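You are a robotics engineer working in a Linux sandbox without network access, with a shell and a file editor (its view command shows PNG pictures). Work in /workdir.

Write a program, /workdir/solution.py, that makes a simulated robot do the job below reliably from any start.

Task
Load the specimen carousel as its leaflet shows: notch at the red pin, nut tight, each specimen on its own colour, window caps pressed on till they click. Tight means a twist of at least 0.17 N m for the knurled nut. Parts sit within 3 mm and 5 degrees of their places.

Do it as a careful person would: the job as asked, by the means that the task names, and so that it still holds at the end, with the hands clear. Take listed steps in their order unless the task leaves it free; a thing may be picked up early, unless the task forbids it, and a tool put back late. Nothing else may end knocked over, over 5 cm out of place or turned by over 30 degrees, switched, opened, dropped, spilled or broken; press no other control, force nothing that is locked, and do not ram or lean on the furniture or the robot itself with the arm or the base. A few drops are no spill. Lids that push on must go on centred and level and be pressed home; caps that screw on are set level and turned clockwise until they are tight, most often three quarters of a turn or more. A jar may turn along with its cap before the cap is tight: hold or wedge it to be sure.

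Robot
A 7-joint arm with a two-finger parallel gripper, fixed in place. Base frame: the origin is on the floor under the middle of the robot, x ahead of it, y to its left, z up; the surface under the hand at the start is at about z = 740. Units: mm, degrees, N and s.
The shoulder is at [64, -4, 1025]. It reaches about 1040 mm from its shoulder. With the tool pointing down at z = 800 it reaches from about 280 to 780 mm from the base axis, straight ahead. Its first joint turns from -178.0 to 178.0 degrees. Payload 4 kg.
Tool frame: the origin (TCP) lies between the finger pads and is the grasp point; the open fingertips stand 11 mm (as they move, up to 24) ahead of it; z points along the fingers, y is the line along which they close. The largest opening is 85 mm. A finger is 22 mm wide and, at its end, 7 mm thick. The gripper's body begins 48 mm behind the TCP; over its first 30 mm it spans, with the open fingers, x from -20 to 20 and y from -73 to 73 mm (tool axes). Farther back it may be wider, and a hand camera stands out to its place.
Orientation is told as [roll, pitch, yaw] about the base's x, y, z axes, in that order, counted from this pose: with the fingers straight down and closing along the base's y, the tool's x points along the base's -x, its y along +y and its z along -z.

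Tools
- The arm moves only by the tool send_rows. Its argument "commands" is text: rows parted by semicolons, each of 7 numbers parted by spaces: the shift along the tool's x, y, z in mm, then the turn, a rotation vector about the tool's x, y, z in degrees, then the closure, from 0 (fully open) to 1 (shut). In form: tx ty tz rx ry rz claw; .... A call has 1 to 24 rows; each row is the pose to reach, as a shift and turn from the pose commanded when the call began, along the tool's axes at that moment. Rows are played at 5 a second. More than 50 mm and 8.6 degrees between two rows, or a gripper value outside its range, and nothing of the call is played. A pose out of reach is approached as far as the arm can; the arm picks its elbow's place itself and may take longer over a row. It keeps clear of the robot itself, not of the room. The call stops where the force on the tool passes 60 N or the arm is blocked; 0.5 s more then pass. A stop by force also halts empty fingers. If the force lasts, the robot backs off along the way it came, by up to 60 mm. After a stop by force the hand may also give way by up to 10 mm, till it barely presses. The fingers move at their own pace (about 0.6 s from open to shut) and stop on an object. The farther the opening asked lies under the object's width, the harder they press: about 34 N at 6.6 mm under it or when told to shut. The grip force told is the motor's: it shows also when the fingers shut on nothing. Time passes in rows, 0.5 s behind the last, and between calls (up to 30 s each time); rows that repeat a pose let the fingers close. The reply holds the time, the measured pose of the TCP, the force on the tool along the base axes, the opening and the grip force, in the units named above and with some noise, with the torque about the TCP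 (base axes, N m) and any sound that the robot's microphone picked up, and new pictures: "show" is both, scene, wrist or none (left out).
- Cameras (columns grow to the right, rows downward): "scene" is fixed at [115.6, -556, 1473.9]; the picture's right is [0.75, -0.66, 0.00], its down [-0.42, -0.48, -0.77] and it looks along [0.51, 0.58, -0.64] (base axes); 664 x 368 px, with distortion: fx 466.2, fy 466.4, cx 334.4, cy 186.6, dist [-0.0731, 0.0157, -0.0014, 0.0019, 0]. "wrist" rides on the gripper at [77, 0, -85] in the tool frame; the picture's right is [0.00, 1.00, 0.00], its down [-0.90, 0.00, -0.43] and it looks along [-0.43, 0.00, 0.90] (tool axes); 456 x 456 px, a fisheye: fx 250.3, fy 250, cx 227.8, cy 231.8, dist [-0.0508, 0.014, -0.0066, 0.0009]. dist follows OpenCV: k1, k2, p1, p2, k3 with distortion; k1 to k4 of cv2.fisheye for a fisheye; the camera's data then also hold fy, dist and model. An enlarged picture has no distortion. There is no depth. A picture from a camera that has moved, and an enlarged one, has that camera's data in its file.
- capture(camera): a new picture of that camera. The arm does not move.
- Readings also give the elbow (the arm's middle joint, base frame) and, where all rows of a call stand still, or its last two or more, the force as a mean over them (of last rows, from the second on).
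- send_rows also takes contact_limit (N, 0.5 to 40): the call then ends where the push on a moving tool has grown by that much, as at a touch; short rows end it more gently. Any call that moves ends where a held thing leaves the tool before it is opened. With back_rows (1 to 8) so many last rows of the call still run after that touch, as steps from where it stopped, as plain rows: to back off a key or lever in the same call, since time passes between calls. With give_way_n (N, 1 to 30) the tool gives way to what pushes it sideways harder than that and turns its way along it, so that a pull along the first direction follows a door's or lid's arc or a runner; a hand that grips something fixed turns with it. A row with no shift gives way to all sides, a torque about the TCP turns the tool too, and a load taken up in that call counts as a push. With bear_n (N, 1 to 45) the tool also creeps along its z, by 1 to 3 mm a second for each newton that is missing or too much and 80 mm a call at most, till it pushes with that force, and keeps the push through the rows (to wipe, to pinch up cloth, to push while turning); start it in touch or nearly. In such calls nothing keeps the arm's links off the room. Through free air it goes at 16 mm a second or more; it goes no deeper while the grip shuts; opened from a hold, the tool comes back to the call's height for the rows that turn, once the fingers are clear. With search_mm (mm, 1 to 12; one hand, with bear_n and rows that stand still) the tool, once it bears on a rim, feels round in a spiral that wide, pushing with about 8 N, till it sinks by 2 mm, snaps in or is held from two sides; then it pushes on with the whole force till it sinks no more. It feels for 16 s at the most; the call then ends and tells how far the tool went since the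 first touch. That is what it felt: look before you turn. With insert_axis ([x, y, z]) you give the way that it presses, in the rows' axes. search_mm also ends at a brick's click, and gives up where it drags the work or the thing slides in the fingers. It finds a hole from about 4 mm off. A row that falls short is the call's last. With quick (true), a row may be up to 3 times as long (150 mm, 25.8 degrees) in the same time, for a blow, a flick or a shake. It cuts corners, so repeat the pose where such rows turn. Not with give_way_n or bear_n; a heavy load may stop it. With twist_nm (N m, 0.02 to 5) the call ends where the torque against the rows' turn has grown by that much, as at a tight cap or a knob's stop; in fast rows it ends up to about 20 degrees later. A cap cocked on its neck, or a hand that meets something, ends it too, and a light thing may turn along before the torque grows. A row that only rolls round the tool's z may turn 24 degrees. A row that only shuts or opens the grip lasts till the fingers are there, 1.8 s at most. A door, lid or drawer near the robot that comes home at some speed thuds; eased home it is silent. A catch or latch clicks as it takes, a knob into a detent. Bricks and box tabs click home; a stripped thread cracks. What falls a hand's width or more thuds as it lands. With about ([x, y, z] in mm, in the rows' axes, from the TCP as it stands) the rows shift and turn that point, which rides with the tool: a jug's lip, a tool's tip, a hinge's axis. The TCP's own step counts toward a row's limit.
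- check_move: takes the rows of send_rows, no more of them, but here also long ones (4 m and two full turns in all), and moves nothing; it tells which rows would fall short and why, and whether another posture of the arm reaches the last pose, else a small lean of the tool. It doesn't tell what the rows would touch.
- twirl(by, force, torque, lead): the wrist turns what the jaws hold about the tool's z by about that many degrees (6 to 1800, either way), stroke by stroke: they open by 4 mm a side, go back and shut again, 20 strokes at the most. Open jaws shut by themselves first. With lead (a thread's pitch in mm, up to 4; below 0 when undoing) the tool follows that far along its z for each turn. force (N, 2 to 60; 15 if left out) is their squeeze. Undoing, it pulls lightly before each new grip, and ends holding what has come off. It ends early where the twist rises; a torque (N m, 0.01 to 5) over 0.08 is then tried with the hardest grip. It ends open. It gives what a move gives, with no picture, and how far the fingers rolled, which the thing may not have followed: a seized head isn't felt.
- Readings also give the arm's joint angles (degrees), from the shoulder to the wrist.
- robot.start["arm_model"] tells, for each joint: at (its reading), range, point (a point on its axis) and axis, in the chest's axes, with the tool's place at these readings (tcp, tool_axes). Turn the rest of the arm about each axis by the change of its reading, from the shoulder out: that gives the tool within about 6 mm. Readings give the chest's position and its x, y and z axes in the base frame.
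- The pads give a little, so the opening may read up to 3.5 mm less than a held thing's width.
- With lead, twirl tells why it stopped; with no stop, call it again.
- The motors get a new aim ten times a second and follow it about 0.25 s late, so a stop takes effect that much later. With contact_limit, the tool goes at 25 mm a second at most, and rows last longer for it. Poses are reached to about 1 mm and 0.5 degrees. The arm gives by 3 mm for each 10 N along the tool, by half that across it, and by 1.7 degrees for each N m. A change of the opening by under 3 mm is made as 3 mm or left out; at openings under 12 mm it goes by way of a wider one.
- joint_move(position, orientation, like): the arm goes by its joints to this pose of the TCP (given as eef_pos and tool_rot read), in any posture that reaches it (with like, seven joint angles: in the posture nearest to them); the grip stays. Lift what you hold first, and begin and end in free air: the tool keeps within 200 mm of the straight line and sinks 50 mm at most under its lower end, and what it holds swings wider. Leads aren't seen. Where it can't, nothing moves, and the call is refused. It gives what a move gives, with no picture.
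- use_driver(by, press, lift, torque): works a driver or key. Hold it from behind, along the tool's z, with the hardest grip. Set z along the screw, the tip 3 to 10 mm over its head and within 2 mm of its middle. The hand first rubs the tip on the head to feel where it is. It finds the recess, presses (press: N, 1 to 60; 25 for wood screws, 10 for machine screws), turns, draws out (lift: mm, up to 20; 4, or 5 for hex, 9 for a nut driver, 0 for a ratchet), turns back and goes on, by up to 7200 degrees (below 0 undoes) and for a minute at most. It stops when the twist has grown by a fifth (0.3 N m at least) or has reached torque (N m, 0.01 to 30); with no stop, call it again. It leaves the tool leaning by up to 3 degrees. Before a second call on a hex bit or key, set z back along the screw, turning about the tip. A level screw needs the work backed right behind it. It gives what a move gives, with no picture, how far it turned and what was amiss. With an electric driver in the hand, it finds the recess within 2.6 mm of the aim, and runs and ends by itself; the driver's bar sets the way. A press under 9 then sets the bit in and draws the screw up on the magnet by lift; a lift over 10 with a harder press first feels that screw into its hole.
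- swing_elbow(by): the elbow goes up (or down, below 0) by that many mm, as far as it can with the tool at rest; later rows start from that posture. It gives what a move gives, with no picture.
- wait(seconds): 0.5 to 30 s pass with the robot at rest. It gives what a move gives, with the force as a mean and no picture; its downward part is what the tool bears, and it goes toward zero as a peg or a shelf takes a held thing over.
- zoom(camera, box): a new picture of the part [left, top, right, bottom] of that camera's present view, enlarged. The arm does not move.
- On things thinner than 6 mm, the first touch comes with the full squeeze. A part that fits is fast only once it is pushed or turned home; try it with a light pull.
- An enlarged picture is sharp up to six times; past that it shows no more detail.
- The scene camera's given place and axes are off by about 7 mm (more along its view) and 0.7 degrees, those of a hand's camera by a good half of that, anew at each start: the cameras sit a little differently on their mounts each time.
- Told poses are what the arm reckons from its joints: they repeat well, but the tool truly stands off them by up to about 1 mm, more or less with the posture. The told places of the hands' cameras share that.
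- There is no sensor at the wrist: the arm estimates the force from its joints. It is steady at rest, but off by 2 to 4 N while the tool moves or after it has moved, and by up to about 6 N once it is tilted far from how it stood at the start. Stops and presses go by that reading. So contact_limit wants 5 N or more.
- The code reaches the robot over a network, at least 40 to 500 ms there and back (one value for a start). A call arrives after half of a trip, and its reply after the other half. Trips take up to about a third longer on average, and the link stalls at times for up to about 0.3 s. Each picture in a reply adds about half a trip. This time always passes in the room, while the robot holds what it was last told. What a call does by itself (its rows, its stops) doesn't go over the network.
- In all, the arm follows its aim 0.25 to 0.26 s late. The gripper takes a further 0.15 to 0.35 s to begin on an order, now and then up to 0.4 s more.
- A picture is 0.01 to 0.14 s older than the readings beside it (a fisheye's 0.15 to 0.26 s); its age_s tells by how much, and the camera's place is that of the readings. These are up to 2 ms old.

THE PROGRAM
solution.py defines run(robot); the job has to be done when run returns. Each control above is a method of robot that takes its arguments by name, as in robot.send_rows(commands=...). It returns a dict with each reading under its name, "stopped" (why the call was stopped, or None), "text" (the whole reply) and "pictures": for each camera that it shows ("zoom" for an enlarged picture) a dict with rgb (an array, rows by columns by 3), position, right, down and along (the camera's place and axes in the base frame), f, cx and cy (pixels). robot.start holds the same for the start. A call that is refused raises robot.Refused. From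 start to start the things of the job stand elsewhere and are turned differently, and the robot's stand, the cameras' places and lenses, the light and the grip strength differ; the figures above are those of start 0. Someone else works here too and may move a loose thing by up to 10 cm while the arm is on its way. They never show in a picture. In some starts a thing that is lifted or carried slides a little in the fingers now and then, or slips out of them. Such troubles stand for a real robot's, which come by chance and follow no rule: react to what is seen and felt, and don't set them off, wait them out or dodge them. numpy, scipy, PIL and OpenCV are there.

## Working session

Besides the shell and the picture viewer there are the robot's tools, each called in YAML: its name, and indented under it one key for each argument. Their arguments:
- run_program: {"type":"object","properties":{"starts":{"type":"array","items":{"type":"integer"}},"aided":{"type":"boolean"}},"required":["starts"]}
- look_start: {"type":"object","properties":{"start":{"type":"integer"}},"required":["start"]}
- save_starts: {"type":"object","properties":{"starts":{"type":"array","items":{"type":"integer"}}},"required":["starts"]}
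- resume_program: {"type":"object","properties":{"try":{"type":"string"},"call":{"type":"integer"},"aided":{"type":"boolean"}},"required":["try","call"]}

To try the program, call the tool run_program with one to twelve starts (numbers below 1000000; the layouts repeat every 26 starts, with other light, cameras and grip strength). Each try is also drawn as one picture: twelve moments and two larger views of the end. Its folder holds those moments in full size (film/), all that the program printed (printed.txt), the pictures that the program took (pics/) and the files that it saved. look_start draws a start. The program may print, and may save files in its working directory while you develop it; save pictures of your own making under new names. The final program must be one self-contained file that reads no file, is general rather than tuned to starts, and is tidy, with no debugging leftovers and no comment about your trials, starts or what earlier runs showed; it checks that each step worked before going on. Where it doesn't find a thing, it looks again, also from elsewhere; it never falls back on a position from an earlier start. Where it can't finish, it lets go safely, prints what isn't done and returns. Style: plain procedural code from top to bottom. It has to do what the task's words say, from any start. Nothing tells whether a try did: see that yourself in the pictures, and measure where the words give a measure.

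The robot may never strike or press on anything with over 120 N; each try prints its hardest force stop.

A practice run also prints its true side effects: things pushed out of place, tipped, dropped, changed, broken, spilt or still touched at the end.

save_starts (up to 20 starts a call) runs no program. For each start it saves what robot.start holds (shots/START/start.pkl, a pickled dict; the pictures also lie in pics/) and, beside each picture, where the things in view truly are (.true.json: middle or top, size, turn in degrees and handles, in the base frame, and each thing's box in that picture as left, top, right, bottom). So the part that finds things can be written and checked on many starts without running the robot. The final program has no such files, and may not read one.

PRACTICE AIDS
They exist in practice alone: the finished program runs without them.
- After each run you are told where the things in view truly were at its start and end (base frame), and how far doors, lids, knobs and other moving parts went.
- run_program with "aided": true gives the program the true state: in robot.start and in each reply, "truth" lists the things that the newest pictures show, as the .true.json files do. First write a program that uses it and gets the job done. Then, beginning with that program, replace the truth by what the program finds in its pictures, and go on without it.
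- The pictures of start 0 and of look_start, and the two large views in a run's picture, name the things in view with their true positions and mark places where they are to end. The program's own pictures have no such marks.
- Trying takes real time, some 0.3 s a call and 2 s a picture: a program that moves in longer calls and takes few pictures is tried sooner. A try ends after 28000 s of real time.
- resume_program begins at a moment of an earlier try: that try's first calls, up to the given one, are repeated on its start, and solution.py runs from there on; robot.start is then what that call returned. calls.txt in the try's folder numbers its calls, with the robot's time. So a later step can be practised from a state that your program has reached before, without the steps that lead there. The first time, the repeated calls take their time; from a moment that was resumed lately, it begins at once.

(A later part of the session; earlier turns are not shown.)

```bash
cd /workdir && cat src/a_head.py src/b_kit.py src/c_arm.py
```

```text
"""Load the specimen carousel: plate, nut, three mounts, three window caps, six stubs.

Units are mm, degrees and N. A pose is a pair (point, rotation matrix) in the base frame.
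A part's own frame has its origin at the middle of its foot and z along its axis, upright.
"""
from types import SimpleNamespace

import cv2
import numpy as np
from scipy.ndimage import maximum_filter1d
from scipy.optimize import linear_sum_assignment
from scipy.spatial.transform import Rotation

UP = np.array([0.0, 0.0, 1.0])
FINGERS_DOWN = np.diag([-1.0, 1.0, -1.0])
CAMERA_AT = np.array([77.0, 0.0, -85.0])
CAMERA_AXES = np.array([[0.0, 1.0, 0.0], [-0.903, 0.0, -0.43], [-0.43, 0.0, 0.903]]).T
MOUNT_PLAY = np.array([4.0, 4.0, 8.0, 0.5, 0.5, 0.5])
TABLE_Z = 740.0
REST_Z = 1040.0
TIGHT = 0.25
BOARD_HALF = np.array([135.0, 310.0])
BOARD_THICK = 12.0
MAP_X, MAP_Y = np.arange(-450.0, 350.0), np.arange(-580.0, 580.0)


# ---------------------------------------------------------------- geometry

def turn(vector):
    return Rotation.from_rotvec(vector, degrees=True).as_matrix()


def turn_of(matrix):
    return Rotation.from_matrix(matrix).as_rotvec(degrees=True)


def yaw(angle):
    return turn([0.0, 0.0, angle])


def bearing(vector):
    return np.degrees(np.arctan2(vector[..., 1], vector[..., 0]))


def wrap(angle):
    return (angle + 180.0) % 360.0 - 180.0


def unit(vector):
    return vector / np.linalg.norm(vector, axis=-1, keepdims=True)


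def dot(a, b):
    return (a * b).sum(axis=-1)


def angle_between(a, b):
    return np.degrees(np.arccos(np.clip(dot(a, b), -1.0, 1.0)))


def angle_round(axis, a, b):
    return np.degrees(np.arctan2(dot(np.cross(a, b), axis), dot(a, b)))


def polar(radius, angle):
    return radius * np.cos(np.radians(angle)), radius * np.sin(np.radians(angle))


def slanted(heading, tilt):
    """The direction that leans from the vertical by `tilt` toward `heading`."""
    return np.array([*polar(np.sin(np.radians(tilt)), heading), np.cos(np.radians(tilt))])


def ring(radius, z):
    return np.c_[(*polar(radius, np.arange(0.0, 360.0, 12.0)), np.full(30, z))]


def outward(pose, points):
    """Points of a pose's own frame in the frame that the pose is given in."""
    return np.asarray(points, float) @ pose[1].T + pose[0]


def inward(pose, points):
    return (np.asarray(points, float) - pose[0]) @ pose[1]


def chain(a, b):
    return outward(a, b[0]), a[1] @ b[1]


def inverse(pose):
    return -pose[0] @ pose[1], pose[1].T


def raised(pose, by):
    return pose[0] + by * UP, pose[1]


def is_near(a, b, slack):
    """Whether two poses differ by less than that many mm and degrees."""
    return np.linalg.norm(a[0] - b[0]) < slack and np.linalg.norm(turn_of(a[1].T @ b[1])) < slack


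def tool_axes(heading, lean=0.0):
    """Tool with its camera toward `heading` and its fingers leaning that way by `lean`."""
    return yaw(heading + 180.0) @ turn([0.0, lean, 0.0]) @ FINGERS_DOWN

# ---------------------------------------------------------------- the kit

def make_shape(tubes, lines=(), spacing=1.5, loose=False):
    """Edges of a thing made of upright tubes (x, y, radius, bore, bottom, top) and straight lines."""
    points, steps, flanks = [], [], []
    rims = [(x, y, r, z) for x, y, radius, bore, bottom, top in tubes for r in (radius, bore) for z in {bottom, top}]
    for x, y, r, z in [rim for rim in rims if rim[2] and rims.count(rim) == 1]:
        count = max(12, int(2 * np.pi * r / spacing))
        angles = np.arange(count) * 360.0 / count
        points.append(np.c_[(*polar(r, angles), np.zeros(count))] + [x, y, z])
        steps.append(np.c_[(*polar(2 * np.pi * r / count, angles + 90), np.zeros(count))])
    for x, y, radius, _, bottom, top in tubes:
        count = int((top - bottom) / spacing)
        flanks += [(x, y, radius, bottom + (k + 0.5) * (top - bottom) / count, side)
                   for k in range(count) for side in (-1, 1)]
    for a, b in np.array(lines, float):
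        count = int(np.linalg.norm(b - a) / spacing)
        points.append(a + (b - a) * np.linspace(0.05, 0.95, count)[:, None])
        steps.append(np.tile((b - a) / count, (count, 1)))
    return SimpleNamespace(tubes=np.array([t for t in tubes if t[5] > t[4]], float), points=np.vstack(points),
                           steps=np.vstack(steps), flanks=np.array(flanks), spacing=spacing, loose=loose)


def within(tubes, points, skin=0.0):
    """Which points lie in the wall of one of the tubes, deeper than `skin`."""
    x, y, radius, bore, bottom, top = np.array(tubes, float).T
    r, z = np.hypot(points[:, :1] - x, points[:, 1:2] - y), points[:, 2:]
    return ((r < radius - skin) & (r >= bore) & (z > bottom + skin) & (z < top - skin)).any(axis=1)


def rectangle(x, y, half_x, half_y, z):
    corners = [(x + i * half_x, y + j * half_y, z) for i, j in ((1, 1), (-1, 1), (-1, -1), (1, -1))]
    return list(zip(corners, corners[1:] + corners[:1]))


def axis_turns():
    """Turns that point an upright axis every way, about 15 degrees apart."""
    turns = [np.eye(3), turn([180.0, 0, 0])]
    for tilt in range(15, 180, 15):
        count = round(24 * np.sin(np.radians(tilt)))
        turns += [turn([*polar(tilt, k * 360 / count), 0]) for k in range(count)]
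    return turns


def make_kind(name, width, band, entry, colours, body, tubes, lines=(), spacing=1.5, turns=None):
    """A sort of part.

    The pads hold it `width` apart, anywhere on the `band` of its axis. It sinks into its seat by `entry`.
    Its `body` is drums (x, y, radius, bottom, top); its `tubes` and `lines` are the edges as they show.
    """
    radius = max(piece[2] for piece in body)
    grid = np.mgrid[-radius:radius:19j, -radius:radius:19j, 0.5:band[1] - 0.5:10j].reshape(3, -1).T
    return SimpleNamespace(name=name, width=width, band=band, height=band[1], entry=entry, colours=colours, body=body,
                           radius=radius, tubes=tubes, turns=turns or axis_turns(), filling=grid[within(tubes, grid)],
                           shape=make_shape(tubes, lines, spacing, True))


WELLS = [polar(40.0, a) for a in (60, 180, 300)]
SOCKETS = [polar(43.0, a) for a in (15, -15)] + [polar(48.0, a) for a in (105, 135, 225, 255)]
HOLDERS = [(x, y) for x in (-20.0, -90.0) for y in (-115.0, -175.0, -235.0)]
LABEL = (-123.0, 234.0, 8.0, 57.0)
NOTCH = rectangle(57.5, 0, 4.5, 5.2, 4.7)[:3]
PLATE_SEAT, NUT_SEAT, WELL_SEAT, SOCKET_SEAT, HOLDER_SEAT, THREAD = 28.0, 21.0, 5.0, 6.0, 1.0, 7.0

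BOARD = make_shape([(x, y, 6.0, 1.8, 0, 8) for x, y in HOLDERS], rectangle(0, 0, *BOARD_HALF - 0.5, -0.5), 3.0)
STAND = make_shape([(0, 0, 18, 0, 14, 28), (0, 0, 2.9, 0, 28, 58), (58.5, 0, 3.9, 0, 14, 37)],
                   rectangle(0, 0, 64.55, 44.43, 13.3))
PLATE = make_kind(
    "plate", 22.0, (9.0, 21.0), 31.0, ["steel"],
    [(0, 0, 62, 0, 5), (0, 0, 11, 5, 21)] + [(*at, 14.7, 5, 10.5) for at in WELLS] + [(*at, 5.5, 5, 13) for at in SOCKETS],
    [(0, 0, 62, 0, 0, 4.7), (0, 0, 11, 3.3, 4.7, 20.6)]
    + [tube for at in WELLS for tube in ((*at, 19.7, 0, 4.7, 4.7), (*at, 14.7, 12.7, 4.7, 10.3))]
    + [tube for at in SOCKETS for tube in ((*at, 9.15, 0, 4.7, 4.7), (*at, 5.45, 1.7, 4.7, 12.5))],
    NOTCH, 2.5, [yaw(angle) for angle in range(0, 360, 3)] + [
        turn([*polar(tilt, side), 0]) @ yaw(angle) for tilt, step in ((12, 60), (24, 30), (36, 20))
        for side in range(0, 360, step) for angle in range(0, 360, 8)])
NUT = make_kind("nut", 24.0, (6.0, 16.0), 3.0, ["brass"], [(0, 0, 7, 0, 6), (0, 0, 12.1, 6, 16)],
                [(0, 0, 7, 3.25, 0, 6), (0, 0, 12.2, 3.25, 6, 15.8)])
MOUNT = make_kind("mount", 25.0, (0.0, 18.0), 5.5, ["red", "green", "black"], [(0, 0, 12.5, 0, 18)],
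                  [(0, 0, 12.38, 0, 0.7, 17.55)])
CAP = make_kind("cap", 33.2, (0.0, 20.0), 18.0, ["brass"] * 3, [(0, 0, 16.7, 0, 20)],
                [(0, 0, 16.9, 14.9, 0, 19.8), (0, 0, 16.9, 10.6, 19.8, 20.2), (0, 0, 14.9, 0, 19.8, 19.8)])
STUB = make_kind("stub", 12.7, (7.5, 18.0), 7.0, ["purple", "orange", "white", "brown", "yellow", "blue"],
                 [(0, 0, 1.6, 0, 7.5), (0, 0, 6.35, 7.5, 18)],
                 [(0, 0, 1.55, 0, 0.3, 8.2), (0, 0, 6.42, 0, 8.2, 17.8), (0, 0, 4.1, 0, 17.8, 17.8)], spacing=1.0)
KINDS = [PLATE, NUT, MOUNT, CAP, STUB]
FASTENED = ("nut", "cap")
PAINTS = {"table": (108, 131, 103), "board": (79, 80, 77), "steel": (125, 121, 102), "brass": (125, 96, 36),
          "red": (135, 30, 24), "green": (40, 98, 46), "black": (36, 35, 31), "purple": (80, 57, 101),
          "orange": (165, 82, 33), "white": (175, 168, 147), "brown": (80, 51, 30), "yellow": (165, 130, 27),
          "blue": (47, 76, 120)}


def middle_of(kind, pose):
    return outward(pose, kind.height / 2 * UP)


def pose_about(kind, middle, axes):
    return middle - axes[:, 2] * kind.height / 2, axes


def tilt_of(pose):
    return angle_between(pose[1][:, 2], UP)



# ---------------------------------------------------------------- arm

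def read(s, reply):
    s.reply = reply
    s.tool = (np.array(reply["eef_pos"], float),
              Rotation.from_euler("xyz", reply["tool_rot"], degrees=True).as_matrix() @ FINGERS_DOWN)
    s.opening = reply["opening"]
    s.heard += [line for line in reply["text"].splitlines() if line.startswith("heard")]


def measure_arm(s):
    """Shoulder point and link lengths, from the arm's model."""
    model = s.robot.start["arm_model"]
    points = np.array(model["point"])
    s.shoulder = np.array(s.robot.start["chest position"]) + [*points[0, :2], points[1, 2]]
    s.upper_arm = np.linalg.norm(points[3] - points[1])
    s.forearm = np.linalg.norm(points[5] - points[3])
    s.hand = np.linalg.norm(model["tcp"] - points[5])
    s.reach = s.upper_arm + s.forearm - 9.0


def wrist_offset(s, pose):
    return pose[0] - s.hand * pose[1][..., 2] - s.shoulder


def posture(s, pose):
    """The seven joint angles that reach a pose, or a stack of poses, with the elbow up."""
    wrist = wrist_offset(s, pose)
    length = np.linalg.norm(wrist, axis=-1, keepdims=True)
    hinge = unit(np.cross(UP, wrist))
    cosine = np.clip((s.upper_arm ** 2 + length ** 2 - s.forearm ** 2) / (2 * s.upper_arm * length), -1, 1)
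    upper = (cosine * wrist + np.sqrt(1 - cosine ** 2) * np.cross(wrist, hinge)) / length
    fore = unit(wrist - s.upper_arm * upper)
    along, closing = pose[1][..., 2], -pose[1][..., 1]
    knuckle = unit(np.cross(fore, along) + 1e-6 * hinge)
    knuckle *= np.where(dot(knuckle, hinge) < -0.3, -1.0, 1.0)[..., None]
    return np.array([bearing(wrist), angle_between(upper, UP), 0 * length[..., 0], angle_between(upper, fore),
                     -angle_round(fore, hinge, knuckle), angle_round(knuckle, fore, along),
                     -angle_round(along, knuckle, closing)])


def strain(s, pose):
    """0 for an easy posture, growing toward the joints' ends; infinite out of reach."""
    _, _, _, elbow, twist, bend, roll = np.abs(posture(s, pose))
    excess = np.array([roll / 250, (roll - 110) / 15, (twist - 60) / 40, (25 - bend) / 25, (28 - elbow) / 15])
    possible = (np.linalg.norm(wrist_offset(s, pose), axis=-1) < s.reach) & (elbow < 133) & (bend < 108) & (roll < 163)
    return np.where(possible, np.maximum(excess, 0).sum(axis=0), np.inf)


def within_reach(s, pose):
    """The pose, drawn level toward the robot as far as the arm's length demands."""
    wrist = wrist_offset(s, pose)
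    level = np.array([*wrist[:2], 0.0])
    over = np.linalg.norm(level) - np.sqrt(max((s.reach - 0.5) ** 2 - wrist[2] ** 2, 1.0))
    return pose[0] - max(0.0, over) * unit(level), pose[1]


def lean_and_heading(s, pose):
    """Split a tool's turn into a lean and a heading that never wraps through the wrist's end stop."""
    side = np.cross(-UP, pose[1][:, 2])
    lean = side / max(np.linalg.norm(side), 1e-9) * angle_between(-UP, pose[1][:, 2])
    ahead = bearing(wrist_offset(s, pose))
    return lean, ahead + wrap(bearing(turn(-lean) @ pose[1][:, 0]) - ahead)


def between(s, a, b, step=40.0, twist=8.2, count=None):
    """Poses from a (left out) to b, close enough to each other to be rows."""
    (lean_a, heading_a), (lean_b, heading_b) = lean_and_heading(s, a), lean_and_heading(s, b)
    swing = np.linalg.norm(lean_b - lean_a) + abs(heading_b - heading_a)
    count = count or int(max(np.linalg.norm(b[0] - a[0]) / step, swing / twist)) + 1
    return [(a[0] + k * (b[0] - a[0]),
             turn(lean_a + k * (lean_b - lean_a)) @ tool_axes(heading_a + k * (heading_b - heading_a)))
            for k in np.arange(1, count + 1) / count]


def play(s, poses, **options):
    """Send the poses as rows. False if a call was stopped or fell short."""
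    poses = [row for a, b in zip([s.aim] + poses, poses) for row in between(s, a, b, 48.0, 8.4)]
    for first in range(0, len(poses), 24):
        batch = poses[first:first + 24]
        steps = [chain(inverse(s.aim), pose) for pose in batch]
        rows = [" ".join(f"{v:.3f}" for v in [*shift, *turn_of(axes), s.claw]) for shift, axes in steps]
        read(s, s.robot.send_rows(commands="; ".join(rows), **options))
        s.aim = batch[-1]
        if s.reply["stopped"] or not is_near(s.tool, s.aim, 6.0):
            s.aim = s.tool
            return False
    return True


def glide(s, poses):
    """Move through free air. True if the tool arrived."""
    done = play(s, poses)
    s.aim = s.tool
    return done


def set_opening(s, width):
    s.claw = float(np.clip(1.0 - width / 85.0, 0.0, 1.0))


def move_fingers(s, width):
    set_opening(s, width)
    play(s, [s.aim, s.aim])


def raise_elbow(s):
    """The elbow drifts sideways as the hand turns; bring it back up before a joint runs out of range."""
    if abs(s.reply["joint angles"][2]) > 50 and not s.held:
        read(s, s.robot.swing_elbow(by=300))
        s.aim = s.tool


def swing_to(s, pose):
    """Go by the joints, which also unwinds the wrist and sets the elbow upright."""
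    orientation = Rotation.from_matrix(pose[1] @ FINGERS_DOWN).as_euler("xyz", degrees=True)
    try:
        read(s, s.robot.joint_move(position=pose[0].tolist(), orientation=orientation.tolist(),
                                   like=posture(s, pose).round(1).tolist()))
    except s.robot.Refused:
        return False
    s.aim = s.tool
    return is_near(s.tool, pose, 6.0)
```

```bash
cd /workdir && cat src/c_map.py src/d_cam.py src/e_fit.py
```

```text
# ---------------------------------------------------------------- keeping clear

def drum(pose, x, y, radius, bottom, top):
    return outward(pose, np.vstack([ring(radius, bottom), ring(radius, top)]) + [x, y, 0])


def brick(pose, x, y, half_x, half_y, bottom, top):
    return outward(pose, [(x + i * half_x, y + j * half_y, z) for i in (-1, 1) for j in (-1, 1) for z in (bottom, top)])


def part_solids(kind, pose):
    return [drum(pose, *piece) for piece in kind.body]


def fixture_solids(s):
    """The corners of each convex piece that stands on the board: red pin, stand, fences and holders."""
    fences = [(69.5, 0, 4.5, 26), (-69.5, 0, 4.5, 26), (0, 49.5, 26, 4.5), (0, -49.5, 26, 4.5)]
    return ([drum(s.stand, 58.5, 0, 4, 14, 40), drum(s.stand, 0, 0, 4, 28, 59), drum(s.stand, 0, 0, 18, 14, 28),
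             brick(s.stand, 0, 0, 65, 45, 0, 14)] + [brick(s.stand, *fence, 0, 12) for fence in fences]
            + [drum(s.board, x, y, 6, 0, 8) for x, y in HOLDERS])


def beyond_board(points):
    """How far points of the board's frame lie outside its edge."""
    return (np.abs(points[..., :2]) - BOARD_HALF).max(axis=-1)


def all_but(s, part):
    return [other for other in s.parts if other is not part]


def relief(s, parts):
    """A map, 1 mm to the cell, of how high the fixtures and these parts stand over the board's top."""
    heights = np.clip((MAP_X[:, None] - s.leaflets + 3) * 1.9 - BOARD_THICK, -BOARD_THICK, 260).astype(np.float32)
    solids = [solid for part in parts for solid in part_solids(part.kind, part.pose)]
    for solid in [brick(s.board, 0, 0, *BOARD_HALF, -BOARD_THICK, 0)] + fixture_solids(s) + solids:
        points = inward(s.board, solid)
        hull = cv2.convexHull(np.round((points[:, 1::-1] - [MAP_Y[0], MAP_X[0]]) * 8).astype(np.int32))
        inside = cv2.fillConvexPoly(np.zeros(heights.shape, np.uint8), hull, 1, shift=3) > 0
        heights[inside] = np.maximum(heights[inside], points[:, 2].max())
    return heights


def grown(heights, margin):
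    return cv2.dilate(heights, disc(margin)) + margin


def fingertip(width):
    """How far the fingertips stand ahead of the TCP at an opening."""
    return np.sqrt(57.15 ** 2 - (width / 2 - 5.7) ** 2) - 33.15


def hand_points(width):
    """Points all over the fingers, the gripper, its camera and the wrist, in the tool's frame."""
    tip, half = fingertip(width), width / 2
    boxes = [((-11, half, tip - 38), (11, half + 7, tip), 4.0), ((-7, half + 7, tip - 38), (7, half + 13.5, tip - 6), 5.0),
             ((-14, 0, tip - 62), (14, half + 35, tip - 38), 9.0), ((-19.5, 0, -102), (19.5, 75, tip - 62), 13.0),
             ((-53, 0, -125), (99, 22, -83), 15.0), ((-40, 0, -170), (80, 46, -125), 24.0),
             ((-45, 0, -320), (45, 45, -170), 32.0)]
    points = []
    for low, high, spacing in boxes:
        ticks = [np.linspace(a, b, int((b - a) / spacing) + 2) for a, b in zip(low, high)]
        grid = np.stack(np.meshgrid(*ticks), -1).reshape(-1, 3)
        points.append(grid[((grid == low) & (grid != 0) | (grid == high)).any(axis=1)])
    return np.vstack([np.vstack(points) * [1, side, 1] for side in (-1, 1)])


def under(heights, points):
    """What a map, or each of several maps, holds under points of the board's frame."""
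    i = np.clip(points[..., 0] - MAP_X[0] + 0.5, 0, len(MAP_X) - 1).astype(int)
    j = np.clip(points[..., 1] - MAP_Y[0] + 0.5, 0, len(MAP_Y) - 1).astype(int)
    return heights[..., i, j]


def headroom(s, heights, cloud, tools):
    """For a stack of tool poses, how far the cloud's points stay above the map."""
    points = cloud @ (tools[1].transpose(0, 2, 1) @ s.board[1]) + inward(s.board, tools[0])[:, None]
    return (points[..., 2] - under(heights, points)).min(axis=-1)


def stacked(poses):
    return np.array([pose[0] for pose in poses]), np.array([pose[1] for pose in poses])


def roomy_relief(s):
    """The map with room to spare, also for parts that have not been seen."""
    return np.maximum(grown(relief(s, all_but(s, s.held)), 12), 28.0)


def ground_track(s, a, b):
    """Evenly spaced points from a to b; with a load in hand they keep off the stand as far as they can."""
    def track(via):
        corners = np.array([a, [*via[:2], (a[2] + b[2]) / 2], b])
        along = np.r_[0, np.linalg.norm(np.diff(corners, axis=0), axis=1).cumsum()]
        return np.array([np.interp(np.linspace(0, along[-1], 101), along, values) for values in corners.T]).T

    def cost(points):
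        over = np.clip((115 - np.linalg.norm((points - s.stand[0])[:, :2], axis=1)) / 40, 0, 1)
        return np.linalg.norm(np.diff(points, axis=0), axis=1).sum() * (1 + 5 * over.mean())

    vias = [(*polar(radius, angle), 0) for radius in (110, 140, 170) for angle in range(0, 360, 15)]
    vias = [outward(s.board, via) for via in vias if s.held and via[0] < 60]
    return min([track(via) for via in [(a + b) / 2] + vias], key=cost)


def route(s, goal):
    """Rows to a pose that rise only where, and as far as, the hand and its load need to stay well clear."""
    load = part_solids(s.held.kind, inverse(s.held.hold)) if s.held else []
    widths = [s.opening] if s.held else np.linspace(s.opening, 85.0 * (1.0 - s.claw), 3)
    cloud = np.vstack([hand_points(width) for width in widths] + load)
    track = ground_track(s, s.aim[0], goal[0])
    length = np.linalg.norm(np.diff(track, axis=0), axis=1).sum()
    count = 4 * max(int(length / (25.0 if s.held else 40.0)) + 1, len(between(s, s.aim, goal)))
    poses = [within_reach(s, (track[round(100 * k / count)], axes))
             for k, (_, axes) in enumerate([s.aim] + between(s, s.aim, goal, count=count))]
    lifts = maximum_filter1d(np.maximum(-headroom(s, roomy_relief(s), cloud, stacked(poses)), 0.0), 9)
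    rows = [within_reach(s, raised(pose, lift)) for pose, lift in zip(poses[::4], lifts[::4])]
    return between(s, s.aim, rows[0], 25.0) + rows + between(s, rows[-1], goal, 25.0) + [goal]


def withdraw(s):
    """Go up and back to an easy posture before the board."""
    glide(s, [within_reach(s, pose) for pose in between(s, s.aim, raised(s.aim, max(REST_Z - s.aim[0][2], 0.0)))])
    return swing_to(s, (outward(s.board, [-200, 0, REST_Z - s.board[0][2]]), tool_axes(bearing(s.board[1][:, 0]), 10)))


def grips(s, kind):
    return abs(s.opening - kind.width + 1.0) < 3.5


def travel(s, goal):
    """Bring the tool, and what it holds, to a pose. True if both arrived."""
    for _ in range(2):
        raise_elbow(s)
        arrived = glide(s, route(s, goal))
        if s.held and not grips(s, s.held.kind):
            return False
        if arrived:
            return True
        withdraw(s)
    return False

# ---------------------------------------------------------------- cameras

def make_view(s, picture, on_hand=True):
    axes = Rotation.from_matrix(np.array([picture["right"], picture["down"], picture["along"]]).T).as_matrix()
    return SimpleNamespace(
        rgb=picture["rgb"], told=(np.array(picture["position"], float), axes), on_hand=on_hand,
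        f=np.array([picture["f"], picture.get("fy", picture["f"])]), centre=np.array([picture["cx"], picture["cy"]]),
        model=picture.get("model"), dist=picture.get("dist"), tool=s.tool, opening=s.opening,
        hidden=None, smooth=None, maps=None)


def eye(s, view):
    """The camera's pose, with the hand camera's mounting error taken out."""
    return chain(view.told, s.mount) if view.on_hand else view.told


def to_pixels(view, local):
    depth = np.maximum(local[..., 2:], 1e-3)
    flat = local[..., :2] / depth
    r = np.linalg.norm(flat, axis=-1, keepdims=True) + 1e-9
    if view.model == "fisheye":
        t = np.arctan(r)
        flat = flat / r * t * np.polyval([*view.dist[::-1], 1.0], t * t)
    elif view.model:
        flat = flat * np.polyval([view.dist[1], view.dist[0], 1.0], np.minimum(r * r, 1.5))
    return flat * view.f + view.centre


def project(s, view, points):
    return to_pixels(view, inward(eye(s, view), points))


def sample(image, pixels):
    """Interpolated values of an image at an (n, m, 2) array of pixels; 0 outside."""
    return cv2.remap(image, np.clip(pixels, -9, 3e4).astype(np.float32), None, cv2.INTER_LINEAR)


def disc(radius):
    return cv2.getStructuringElement(cv2.MORPH_ELLIPSE, (2 * radius + 1,) * 2)


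def covered(s, view, solids):
    """The pixels that convex solids cover, with a little to spare."""
    mask = np.zeros(view.rgb.shape[:2], np.uint8)
    for solid in solids:
        pixels = np.clip(project(s, view, solid), -9999, 9999)
        cv2.fillConvexPoly(mask, cv2.convexHull(pixels.round().astype(np.int32)), 1)
    return cv2.dilate(mask, disc(4)) > 0


def hide(s, view, solids):
    """Mark a picture's border, and what the solids cover in it, as not to be used."""
    view.hidden = np.pad(covered(s, view, solids)[5:-5, 5:-5], 5, constant_values=True)
    return view


def finger_solids(view):
    tip = fingertip(view.opening)
    return [brick(view.tool, 0, side * (view.opening / 2 + 7), 11, 7, tip - 45, tip) for side in (-1, 1)]


def zoom_box(s, middle, half):
    size = np.array(s.wrist.rgb.shape[1::-1])
    middle = np.clip(middle, half, size - half)
    box = [int(v) for v in (*(middle - half), *(middle + half))]
    view = make_view(s, s.robot.zoom(camera="wrist", box=box)["pictures"]["zoom"])
    return hide(s, view, finger_solids(view))


def look(s, point, radius):
    """An enlarged hand camera picture of a ball round a point."""
    local = inward(chain(chain(s.tool, (CAMERA_AT, CAMERA_AXES)), s.mount), point)
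    half = int(np.clip(s.wrist.f[0] * radius / np.linalg.norm(local), 38, 125))
    return zoom_box(s, to_pixels(s.wrist, local), half)


def greenness(rgb):
    return 2 * rgb[..., 1] / (rgb[..., 0] + rgb[..., 2] + 1)


def rough_board(s, views):
    """Match the dark board and the coloured table round it. Gives the board's pose."""
    step = 5.0
    xs, ys = np.arange(-700, 1300, step), np.arange(-1200, 1200, step)
    grid = np.stack(np.meshgrid(xs, ys, [TABLE_Z + BOARD_THICK], indexing="ij"), -1)[:, :, 0]
    dark, green = np.zeros((2, len(xs), len(ys)), np.float32)
    for view in views:
        flat = sample(view.rgb, project(s, view, grid)).astype(np.float32)
        tint = greenness(flat)
        grey = np.ptp(flat, axis=2) < 0.25 * flat.max(axis=2)
        green = np.maximum(green, tint > 1.16)
        dark = np.maximum(dark, grey & (tint < 1.1) & (flat[..., 1] > 35) & (flat[..., 1] < 135))
    offsets = np.stack(np.meshgrid(*[np.arange(-400, 401, step)] * 2, indexing="ij"), -1)
    best = (-np.inf, None)
    for angle in np.arange(-90, 90, 1.5):
        outside = beyond_board(offsets @ yaw(angle)[:2, :2])
        inner, rim = outside < 0, (outside >= 0) & (outside < 30)
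        template = (inner / inner.sum() - rim / rim.sum()).astype(np.float32) / 2
        scores = cv2.matchTemplate(dark - green, template, cv2.TM_CCORR)
        i, j = np.unravel_index(scores.argmax(), scores.shape)
        if scores[i, j] > best[0]:
            middle = grid[i, j] + [400, 400, 0]
            facing = angle if abs(wrap(angle - bearing(middle))) < 90 else wrap(angle + 180)
            best = (scores[i, j], (middle, yaw(facing)))
    return best[1]


# ---------------------------------------------------------------- fitting shapes to pictures

def in_sight(tubes, points, camera):
    """Which points no tube hides from the camera; all in the tubes' frame."""
    x, y, radius, bore, bottom, top = tubes.T
    ray = camera - points + 1e-6
    dx, dy, square = points[:, :1] - x, points[:, 1:2] - y, ray[:, :1] ** 2 + ray[:, 1:2] ** 2
    nearest = -(dx * ray[:, :1] + dy * ray[:, 1:2]) / square
    miss = dx ** 2 + dy ** 2 - nearest ** 2 * square
    outer = np.sqrt(np.maximum((radius - 0.15) ** 2 - miss, 0) / square)
    inner = np.sqrt(np.maximum((bore + 0.15) ** 2 * (bore > 0) - miss, 0) / square)
    a, b = (bottom + 0.05 - points[:, 2:]) / ray[:, 2:], (top - 0.05 - points[:, 2:]) / ray[:, 2:]
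    first = np.maximum(np.maximum(np.minimum(a, b), nearest - outer), 0)
    last = np.minimum(np.maximum(a, b), nearest + outer)
    return ~((first < last) & ((first < nearest - inner) | (last > nearest + inner))).any(axis=1)


def outline(s, view, shape, pose):
    """A shape's visible edges: points in space, pixels, normals in the picture, lengths, pixels to the mm."""
    camera = eye(s, view)
    seen_from = inward(pose, camera[0])
    x, y, radius, z, side = shape.flanks.T
    dx, dy = seen_from[0] - x, seen_from[1] - y
    angle = np.arctan2(dy, dx) + side * np.arccos(np.minimum(radius / np.hypot(dx, dy + 1e-9), 1))
    points = np.vstack([shape.points, np.c_[x + radius * np.cos(angle), y + radius * np.sin(angle), z]])
    steps = np.vstack([shape.steps, np.tile(shape.spacing * UP, (len(z), 1))])
    keep = in_sight(shape.tubes, points, seen_from)
    points, steps = outward(pose, points[keep]), steps[keep] @ pose[1].T
    if shape.loose and (tubes := seated_tubes(s)):
        keep = in_sight(np.array([t for t in tubes if t[5] > t[4]]), inward(s.carousel, points), inward(s.carousel, camera[0]))
        points, steps = points[keep], steps[keep]
    local = inward(camera, points)
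    pixels = to_pixels(view, local)
    run = to_pixels(view, local + 0.1 * steps @ camera[1]) - pixels + 1e-9
    scale = view.f[0] / np.maximum(local[:, 2], 1.0)
    column, row = np.clip(pixels, 0, np.array(view.hidden.shape[::-1]) - 1).astype(int).T
    keep = ~view.hidden[row, column]
    return (points[keep], pixels[keep], unit(run[keep]) @ [[0, 1], [-1, 0]],
            (10 * np.linalg.norm(run, axis=1) / scale)[keep], scale[keep])


def smoothed(view):
    """The picture with its dark tones stretched and its grain taken out."""
    if view.smooth is None:
        view.smooth = cv2.GaussianBlur(np.sqrt(view.rgb.astype(np.float32) + 4) * 20, (0, 0), 1.0)
    return view.smooth


def edge_maps(view):
    """For each of 12 directions, where a picture at a third of its size has an edge that faces that way."""
    if view.maps is None:
        small = cv2.resize(smoothed(view), None, fx=1 / 3, fy=1 / 3, interpolation=cv2.INTER_AREA)
        slope = (cv2.Scharr(small, -1, 1, 0) + 1j * cv2.Scharr(small, -1, 0, 1)) / 32
        tensor = (slope ** 2).sum(axis=2)
        size = np.abs(tensor)
        strength = size / (size + 25.0)
        maps = [strength * np.maximum(np.cos(np.angle(tensor) - k * np.pi / 6), 0) ** 3 for k in range(12)]
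        view.maps = np.array([np.pad(cv2.GaussianBlur(cv2.dilate(m, None) + m, (0, 0), 0.8) / 2, 60) for m in maps],
                             np.float32)
    return view.maps


def best_shift(view, pixels, normals, lengths, span):
    """Slide an outline over the picture by up to `span` pixels. Gives the best score and its shift."""
    half = int(min(span / 3 + 1, 59))
    windows = np.lib.stride_tricks.sliding_window_view(edge_maps(view), (2 * half + 1,) * 2, axis=(1, 2))
    facing = np.round(np.arctan2(normals[:, 1], normals[:, 0]) * 12 / np.pi).astype(int) % 12
    column, row = (np.round((pixels - 1) / 3).astype(int) + 60 - half).T
    scores = np.tensordot(lengths.astype(np.float32), windows[facing, row, column], 1)
    i, j = np.unravel_index(scores.argmax(), scores.shape)
    return scores[i, j] - 0.4 * lengths.sum(), 3.0 * (np.array([j, i]) - half)


def edges_across(view, pixels, normals, reach):
    """Offset (pixels) and clearness (0 to 1) of the likeliest edge within `reach` pixels along each normal."""
    offsets = np.arange(-reach - 1.5, reach + 1.6, 0.5)
    line = pixels[:, None] + normals[:, None] * offsets[:, None]
    beside = 1.5 * normals[:, None, ::-1] * [1, -1]
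    profile = sum(sample(smoothed(view), line + k * beside) for k in (-1, 0, 1)) / 3
    slope = np.linalg.norm(profile[:, 4:] - profile[:, :-4], axis=2) / 2
    offsets = offsets[3:-3]
    before, at, after = slope[:, :-2], slope[:, 1:-1], slope[:, 2:]
    merit = np.where((at > before) & (at >= after), np.sqrt(at), 0) * (1 - 0.7 * (offsets / reach) ** 2)
    pick = np.arange(len(pixels)), merit.argmax(axis=1)
    shift = 0.25 * (before - after)[pick] / np.minimum((before + after - 2 * at)[pick], -1e-6)
    return offsets[pick[1]] + np.clip(shift, -0.5, 0.5), np.clip(at[pick] / 3.0 - 0.5, 0, 1) * (merit[pick] > 0)


def evidence(s, view, shape, pose, reach, whole=False):
    """Edge points, their pull in space, how far off the picture has them (mm), how sure that is, their lengths.

    Each point looks for its own edge within `reach` pixels, or the `whole` outline slides that many mm.
    """
    points, pixels, normals, lengths, scale = outline(s, view, shape, pose)
    if not len(points):
        return points, points, lengths, lengths, lengths
    camera = eye(s, view)
    local = inward(camera, points)
    pull = np.c_[normals, -(normals * local[:, :2]).sum(axis=1) / local[:, 2]] @ camera[1].T
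    if whole:
        shift = best_shift(view, pixels, normals, lengths, reach * scale.mean())[1] / scale.mean()
        own = fit(s, shape, (pose[0] + camera[1][:, :2] @ shift, pose[1]), [view], [6, 6, 6, 0, 0, 0], (12, 9, 6))
        return points, pull, pull @ (own[0] - pose[0]), np.full(len(points), 1.0), lengths
    offsets, clear = edges_across(view, pixels, normals, reach)
    sure = clear / (1 + (3 * offsets / reach) ** 2) / (0.1 + (reach / scale / 3) ** 2)
    return points, pull, offsets / scale, sure, lengths


def nudged(pose, middle, step):
    """A pose shifted by step[0] and turned about `middle` by step[1]."""
    spin = turn(step[1])
    return (pose[0] - middle) @ spin.T + middle + step[0], spin @ pose[1]


def fit_together(s, things, reaches, span=0.0, axes=np.eye(3), calibrate=False):
    """Move things, each (shape, pose, views, play), onto their edges in the views. Gives the poses.

    `play` is how far a thing may stray, as shifts along and turns about the axes. With `span` the outlines
    first slide as a whole. With `calibrate` the hand camera's mounting is fitted along with them.
    """
    poses = [thing[1] for thing in things]
    plays = [thing[3] for thing in things] + [MOUNT_PLAY * calibrate]
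    stiffness = np.maximum(np.concatenate(plays), 1e-4) ** -2.0
    total = np.zeros(len(stiffness))
    total[-6:] = calibrate * np.r_[s.mount[0], turn_of(s.mount[1])]
    for reach, whole in [(span, True)] * bool(span) + [(reach, False) for reach in reaches]:
        normal, target, middles = np.diag(stiffness), -stiffness * total, []
        for k, (shape, _, views, _) in enumerate(things):
            middles.append(outward(poses[k], shape.tubes[:, 5].max() / 2 * UP))
            for view in views:
                camera = eye(s, view)
                points, pull, gaps, sure, lengths = evidence(s, view, shape, poses[k], reach, whole)
                rows = np.zeros((len(points), len(total)))
                rows[:, 6 * k:6 * k + 6] = np.c_[pull @ axes, np.radians(np.cross(points - middles[k], pull)) @ axes]
                rows[:, -6:] = -np.c_[pull @ camera[1], np.radians(np.cross(points - camera[0], pull)) @ camera[1]]
                weights = sure * np.minimum(lengths, 1.5)
                normal += rows.T @ (rows * weights[:, None])
                target += rows.T @ (gaps * weights)
        step = np.linalg.solve(normal, target)
        total += step
        poses = [nudged(pose, middle, own.reshape(2, 3) @ axes.T)
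                 for pose, middle, own in zip(poses, middles, step.reshape(-1, 6))]
        s.mount = chain(s.mount, (step[-6:-3], turn(step[-3:])))
    return poses


def fit(s, shape, pose, views, play, reaches=(12, 9, 6, 4, 4), **options):
    return fit_together(s, [(shape, pose, views, play)], reaches, **options)[0]


def match(s, shape, pose, views, reach=4):
    """Length (mm) of the shape's edges that the pictures confirm, and its share of all that should show."""
    found = expected = 0.0
    for view in views:
        _, pixels, normals, lengths, _ = outline(s, view, shape, pose)
        if len(pixels):
            offsets, clear = edges_across(view, pixels, normals, reach)
            found += (lengths * clear * (1 - 0.5 * (offsets / reach) ** 2)).sum()
            expected += lengths.sum()
    return found, found / max(expected, 1.0)


def merit(found, share):
    """Confirmed edges count for a pose, and missing ones against it."""
    return found * (1 - 0.55 / max(share, 0.01))
```

```bash
cd /workdir && cat src/f_find.py src/g_look.py
```

```text
# ---------------------------------------------------------------- finding things

def paint_gaps(rgb, names):
    """How unlike each named paint the colours are; light and shade count for little."""
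    own = np.log(np.asarray(rgb, np.float32) + 12)
    gaps = []
    for name in names:
        gap = own - np.log(np.float32(PAINTS[name]) + 12)
        gaps.append(np.sqrt(np.maximum((gap ** 2).sum(axis=-1) - 0.9 * gap.sum(axis=-1) ** 2 / 3, 0)))
    return np.stack(gaps, -1)


def board_points(s, view, z):
    """For each pixel of an enlarged picture, where its ray meets the height z of the board's frame."""
    camera = chain(inverse(s.board), eye(s, view))
    pixels = np.stack(np.meshgrid(*map(np.arange, view.rgb.shape[1::-1])), -1)
    rays = np.dstack([(pixels - view.centre) / view.f, np.ones(pixels.shape[:2])]) @ camera[1].T
    return camera[0] + rays * (z - camera[0][2]) / np.minimum(rays[..., 2:], -0.05)


def measure_light(s, views):
    """The gain that gives the board its known grey."""
    greys = [view.rgb[beyond_board(board_points(s, view, 0.0)) < 0] for view in views]
    s.gain = np.float32(PAINTS["board"] / np.median(np.vstack(greys), axis=0))


def paints_of(s, view):
    """The name of the nearest paint for each pixel. The board and the table tell how the picture was exposed."""
    rgb, on_board = cv2.GaussianBlur(view.rgb, (0, 0), 1.0) * s.gain, beyond_board(board_points(s, view, 0.0)) < 0
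    ratios = rgb[..., 1] / np.where(on_board, PAINTS["board"][1], PAINTS["table"][1])
    exposure = np.median(np.append(ratios[on_board | (greenness(rgb) > 1.16)], 1.0))
    return np.array(list(PAINTS))[paint_gaps(rgb / exposure, PAINTS).argmin(axis=2)]


def leaflet_foot(s, views):
    """For each y of the map, the x up to which the bare table shows before the leaflets."""
    xs, ys = np.arange(BOARD_HALF[0], 240.0), np.arange(-BOARD_HALF[1], BOARD_HALF[1])
    grid = outward(s.board, np.stack(np.meshgrid(xs, ys, [-BOARD_THICK], indexing="ij"), -1)[:, :, 0])
    bare = np.any([greenness(sample(view.rgb * s.gain, project(s, view, grid))) > 1.15 for view in views], axis=0)
    bare = cv2.morphologyEx(np.uint8(bare), cv2.MORPH_OPEN, np.ones((3, 45)))
    foot = np.where(bare, xs[:, None], xs[0]).max(axis=0)
    return np.interp(MAP_Y, ys, cv2.erode(cv2.dilate(foot[None], np.ones((1, 51))), np.ones((1, 91)))[0])


def table_top(points, paints):
    """The part of a picture that shows the table or what is on it."""
    bare = cv2.erode(np.uint8((paints == "table") | (beyond_board(points) < 0)), disc(5))
    if bare.any():
        cv2.fillConvexPoly(bare, cv2.convexHull(cv2.findNonZero(bare)), 1)
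    return bare > 0


def find_spots(s, views, known):
    """What shows on the board and the table besides fixtures and known parts, largest first; shadows may be among it."""
    fixtures, spots = fixture_solids(s), []
    for view in views:
        points, paints = board_points(s, view, 6.0), paints_of(s, view)
        pale, dark = np.isin(paints, ["white", "steel"]), paints == "black"
        shown = ~np.isin(paints, ["table", "board"]) & ~(covered(s, view, fixtures) & (pale | dark))
        shown &= ~(covered(s, view, [brick(s.board, *LABEL, 0, 0)]) & pale)
        shown &= ~covered(s, view, fixtures[:2] + [solid for part in known for solid in part_solids(part.kind, part.pose)])
        shown &= ~view.hidden & (points[..., 0] < np.interp(points[..., 1], MAP_Y, s.leaflets) - 8)
        shown &= table_top(points, paints)
        coloured = shown & ~dark
        shown = cv2.morphologyEx(shown.astype(np.uint8), cv2.MORPH_CLOSE, disc(2))
        for contour in cv2.findContours(shown, cv2.RETR_CCOMP, cv2.CHAIN_APPROX_SIMPLE)[0]:
            if cv2.contourArea(contour) < 2500:
                cv2.drawContours(shown, [contour], 0, 1, -1)
        size = cv2.GaussianBlur(cv2.distanceTransform(shown, cv2.DIST_L2, 5), (0, 0), 1.5)
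        for i, j in np.argwhere((size > 3.0) & (size == cv2.dilate(size, disc(6)))):
            middle = outward(s.board, points[i, j])
            radius = size[i, j] * inward(eye(s, view), middle)[2] / view.f[0]
            half = int(size[i, j])
            dull = coloured[max(i - half, 0):i + half, max(j - half, 0):j + half].mean() < 0.15
            if radius > 6.0 or not dull:
                spots.append(SimpleNamespace(at=middle, radius=radius, faint=dull or radius < 4))
    kept = []
    for spot in sorted(spots, key=lambda spot: -spot.radius):
        if all(np.linalg.norm(spot.at - other.at) > other.radius + 6 for other in kept):
            kept.append(spot)
    return kept


def recognise(s, kinds, near, views):
    """Kinds and poses that explain the edges near a point, as (merit, share, kind, pose), the best first."""
    results = []
    for kind in kinds:
        ranked = []
        for axes in kind.turns:
            pose = pose_about(kind, near, axes)
            score = 0.0
            for view in views:
                _, pixels, normals, lengths, scale = outline(s, view, kind.shape, pose)
                if len(pixels):
                    score += best_shift(view, pixels, normals, lengths, 9.0 * scale.mean())[0]
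            ranked.append((score, pose))
        best = sorted(ranked, key=lambda entry: -entry[0])[:12 if kind is PLATE else 5]
        for _, pose in ranked[:2] + best:
            pose = fit(s, kind.shape, pose, views, [6, 6, 6, 10, 10, 10], span=9.0)
            found, share = match(s, kind.shape, pose, views)
            results.append((merit(found, share), share, kind, pose))
    return sorted(results, key=lambda entry: -entry[0])


def tones_of(s, views, kind, pose):
    """How unlike each of its kind's colours a part looks. Bare brass shows its colour only where the light falls."""
    body = drum(pose, 0, 0, 0.45 * kind.width, *kind.band)
    pixels = np.vstack([view.rgb[covered(s, view, [body])] for view in views])
    return np.percentile(paint_gaps(pixels * s.gain, kind.colours), 8 if "brass" in kind.colours else 35, axis=0)


def ring_pixels(s, views, pose, radius, z):
    """The colours that the pictures show along a ring round a pose's axis."""
    return np.vstack([sample(view.rgb, project(s, view, outward(pose, ring(radius, z)))[None])[0] for view in views])


def specimen_contrast(s, views, pose):
    """How much the middle of a mount's top face stands out from its rim; None if no picture shows that face."""
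    facing = [view for view in views if angle_between(unit(inward(pose, eye(s, view)[0])), UP) < 65]
    if not facing:
        return None
    middle, rim = [np.log(np.median(ring_pixels(s, facing, pose, r, MOUNT.height), axis=0) + 12) for r in (2.0, 9.5)]
    return np.linalg.norm(middle - rim)


def right_way_up(s, views, pose):
    """A mount's outline is the same both ways up: its top is the end that carries the specimen."""
    flipped = pose_about(MOUNT, middle_of(MOUNT, pose), pose[1] @ turn([180.0, 0, 0]))
    contrasts = [specimen_contrast(s, views, choice) for choice in (pose, flipped)]
    return (pose, flipped)[np.argmax([0.35 if contrast is None else contrast for contrast in contrasts])]


def height_over_floor(s, kind, pose):
    """How far a part's lowest point is above the board or table under its middle."""
    floor = -BOARD_THICK * (beyond_board(inward(s.board, middle_of(kind, pose))) > 0)
    return inward(s.board, np.vstack(part_solids(kind, pose)))[:, 2].min() - floor


def at_rest(s, views, kind, pose):
    """A pose that is nearly square on the board or table, made exactly so."""
    square = 90.0 * round(tilt_of(pose) / 90)
    axis = pose[1][:, 2]
    correction = turn(unit(np.cross(UP, axis) + 1e-9) * (square - tilt_of(pose)))
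    level = pose_about(kind, middle_of(kind, pose), correction @ pose[1])
    lift = height_over_floor(s, kind, level)
    if abs(square - tilt_of(pose)) > 8 or abs(lift) > 2.5:
        return pose
    return fit(s, kind.shape, raised(level, -lift), views, [3, 3, 0, 0, 0, 5], (6, 4, 4))


def could_rest(s, kind, pose):
    """Whether a part can be at a pose: not in the air, and not inside something else, as a socket that looks like it."""
    points = outward(pose, kind.filling)
    on_board = inward(s.board, points)
    buried = on_board[:, 2] < under(relief(s, []), on_board) - 1.0
    if seated_tubes(s):
        buried |= within(seated_tubes(s), inward(s.carousel, points), 0.3)
    return buried.mean() < 0.15 and (on_board[:, 2] - under(grown(relief(s, s.parts), 1), on_board)).min() < 3.0


def identify(s, kinds, near, views):
    """The part that the pictures show near a point, or None."""
    for worth, share, kind, pose in recognise(s, kinds, near, views):
        if share > 0.7 and worth > 8.0:
            pose = at_rest(s, views, kind, right_way_up(s, views, pose) if kind is MOUNT else pose)
            tones = tones_of(s, views, kind, pose)
            if tones.min() < 0.4 and could_rest(s, kind, pose):
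                return SimpleNamespace(kind=kind, pose=pose, tones=tones, hold=None, gap=None, seated=False)
    return None
# ---------------------------------------------------------------- looking about

RAYS = unit(np.array([[-0.45, 0, 0.893], [-0.26, 0, 0.966], [-0.42, 0.375, 0.83], [-0.42, -0.375, 0.83]]))
VIEW_AXES = np.array([turn([*polar(lean, side), 0]) @ tool_axes(heading) for heading in range(0, 360, 15)
                      for lean, side in [(0, 0)] + [(lean, side) for lean in (15, 30) for side in range(0, 360, 45)]])
SURVEYS = [[(-130, 0), (-130, 250), (70, 250), (70, 0), (70, -250), (-130, -250)],
           [(-60, -135), (-60, 135), (60, 135), (60, 400), (-200, 400), (-260, 135), (-260, -135), (-200, -400),
            (60, -400), (60, -135)]]


def look_from(s, point, radius, directions, distance=165.0):
    """Enlarged pictures of a point from about these (heading, tilt) directions, as far as the arm gets there."""
    axes, rays = np.repeat(VIEW_AXES, len(RAYS), axis=0), np.tile(RAYS, (len(VIEW_AXES), 1))
    sights = np.einsum("nij,nj->ni", axes, rays)
    tools = (point - axes @ CAMERA_AT - distance * sights, axes)
    costs = strain(s, tools) + angle_between(axes[..., 2], -UP) / 20 + (radius > 40) * 10 * np.abs(rays[:, 1])
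    roomy, hand, views = roomy_relief(s), hand_points(85.0), []
    set_opening(s, 85.0)
    for direction in directions:
        roll = np.abs(posture(s, tools)[6] - posture(s, s.aim)[6])
        total = costs + roll / 70 + angle_between(-sights, slanted(*direction)) / 5
        order = np.argsort(total)[:min(150, np.isfinite(total).sum())]
        order = order[headroom(s, roomy, hand, (tools[0][order], axes[order])) > 0]
        if len(order) and travel(s, (tools[0][order[0]], axes[order[0]])):
            views.append(look(s, point, radius))
    return views


def survey(s, stops):
    """Pictures straight down from above these points of the board's frame."""
    axes, views = tool_axes(bearing(s.board[1][:, 0]), 10.0), []
    set_opening(s, 85.0)
    for x, y in stops:
        if travel(s, within_reach(s, (outward(s.board, [x, y, 330]) - axes @ CAMERA_AT, axes))):
            views.append(zoom_box(s, s.wrist.centre - [0, 72], 105))
    return views


def find_stand(s):
    """Find the board and the stand, and with them how the hand camera sits. Gives the survey, or None."""
    level = [20, 20, 0, 0, 0, 3]
    views = [make_view(s, s.robot.start["pictures"]["scene"], False)]
    for _ in range(3):
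        s.mount = (np.zeros(3), np.eye(3))
        s.board = s.stand = rough_board(s, views)
        s.leaflets = np.full(len(MAP_Y), BOARD_HALF[0])
        withdraw(s)
        views = survey(s, SURVEYS[0])
        s.board = s.stand = fit(s, BOARD, rough_board(s, views), views, level, (20, 20, 14, 10, 8, 6))
        ahead = bearing(s.board[1][:, 0])
        close = look_from(s, outward(s.board, 25 * UP), 85, [(ahead - 90, 26), (ahead, 3), (ahead + 90, 26)], 200)
        stand = fit(s, STAND, s.board, close, [20, 20, 0, 0, 0, 0.3], (6, 4, 3), span=25, calibrate=True)
        board = fit(s, BOARD, (stand[0], s.board[1]), views, level, (9, 6, 4))
        s.board, s.stand = fit_together(s, [(BOARD, board, views, level), (STAND, stand, close, level)],
                                        (9, 9, 6, 6, 4, 4, 3, 3), calibrate=True)
        if match(s, STAND, s.stand, close)[1] > 0.8:
            measure_light(s, views)
            s.leaflets = leaflet_foot(s, views)
            return views
        views.append(make_view(s, s.robot.capture(camera="scene")["pictures"]["scene"], False))
    return None


def view_place(s, near, radius, distance):
    ahead = bearing(s.board[1][:, 0])
    side = 55 if inward(s.board, s.aim[0])[1] > inward(s.board, near)[1] else -55
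    return look_from(s, near, radius, [(ahead + side, 28), (ahead - side, 28)], distance)


def inspect(s, kinds, near):
    """Look at a place from two sides, and at a part that isn't upright also toward its ends. Gives it, or None."""
    radius, distance = (78, 200) if kinds[0] is PLATE else (34, 165)
    views = view_place(s, near, radius, distance)
    part = identify(s, kinds, near, views) if views else None
    if part and tilt_of(part.pose) > 8:
        near, heading = middle_of(part.kind, part.pose), bearing(part.pose[1][:, 2])
        views += look_from(s, near, radius, [(heading, 42), (heading + 180, 42)], distance)
        part = identify(s, [part.kind], near, views)
    return part


def is_missing(s, kind):
    return sum(part.kind is kind for part in s.parts) < len(kind.colours)


def distance_to(part, point):
    return np.linalg.norm((middle_of(part.kind, part.pose) - point)[:2])


def is_new(s, part):
    middle = middle_of(part.kind, part.pose)
    return all(other.kind is not part.kind or distance_to(other, middle) > 8 for other in s.parts)


def add_part(s, kinds, near):
    """Inspect a place and note the part that is there, if it is a new one."""
    part = inspect(s, kinds, near)
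    if part and is_new(s, part):
        s.parts.append(part)
        return True
    return False


def take_stock(s, views):
    """Bring the list of loose parts into line with a survey."""
    spots = find_spots(s, views, [part for part in s.parts if part.seated])
    for part in [part for part in s.parts if not part.seated and all(distance_to(part, spot.at) > 14 for spot in spots)]:
        s.parts = all_but(s, part)
        add_part(s, [part.kind], middle_of(part.kind, part.pose))
    for spot in sorted(spots, key=lambda spot: (spot.radius < 35, spot.faint, -inward(s.board, spot.at)[1])):
        kinds = [kind for kind in KINDS if is_missing(s, kind) and (kind is PLATE) == (spot.radius > 35)]
        if kinds and all(distance_to(part, spot.at) > part.kind.radius + 6 for part in s.parts):
            add_part(s, kinds, spot.at + 3 * UP)


def landing(s, kind, point):
    """About where the middle of a part comes to rest if it falls from a point."""
    point = inward(s.board, point)
    return outward(s.board, [*point[:2], min(point[2], under(relief(s, s.parts), point) + kind.height / 2)])


def comb(s, kind, places, views):
    """Try a kind's shape at each of these places, for parts that the colours don't give away."""
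    for place in places:
        part = is_missing(s, kind) and identify(s, [kind], landing(s, kind, place + 60 * UP), views)
        if part and is_new(s, part):
            add_part(s, [kind], middle_of(kind, part.pose))


def search(s, kind):
    """Look all over the table, on the stand and at the holders till no part of a kind is missing."""
    if is_missing(s, kind):
        take_stock(s, survey(s, SURVEYS[1]))
    grid = [(x, y, 0) for x in range(-78, 79, 13) for y in range(-78, 79, 13) if np.hypot(x, y) < 84]
    if is_missing(s, kind):
        comb(s, kind, outward(s.stand, grid), view_carousel(s))
    for x, y in HOLDERS + [(LABEL[0], LABEL[1] + along) for along in (-40, 0, 40)]:
        if is_missing(s, kind) and kind is STUB:
            views = view_place(s, outward(s.board, [x, y, 8]), 34, 165)
            comb(s, kind, outward(s.board, [(x + dx, y + dy, 0) for dx, dy, _ in grid if np.hypot(dx, dy) < 20]), views)
    if is_missing(s, kind):
        take_stock(s, survey(s, SURVEYS[0]))
```

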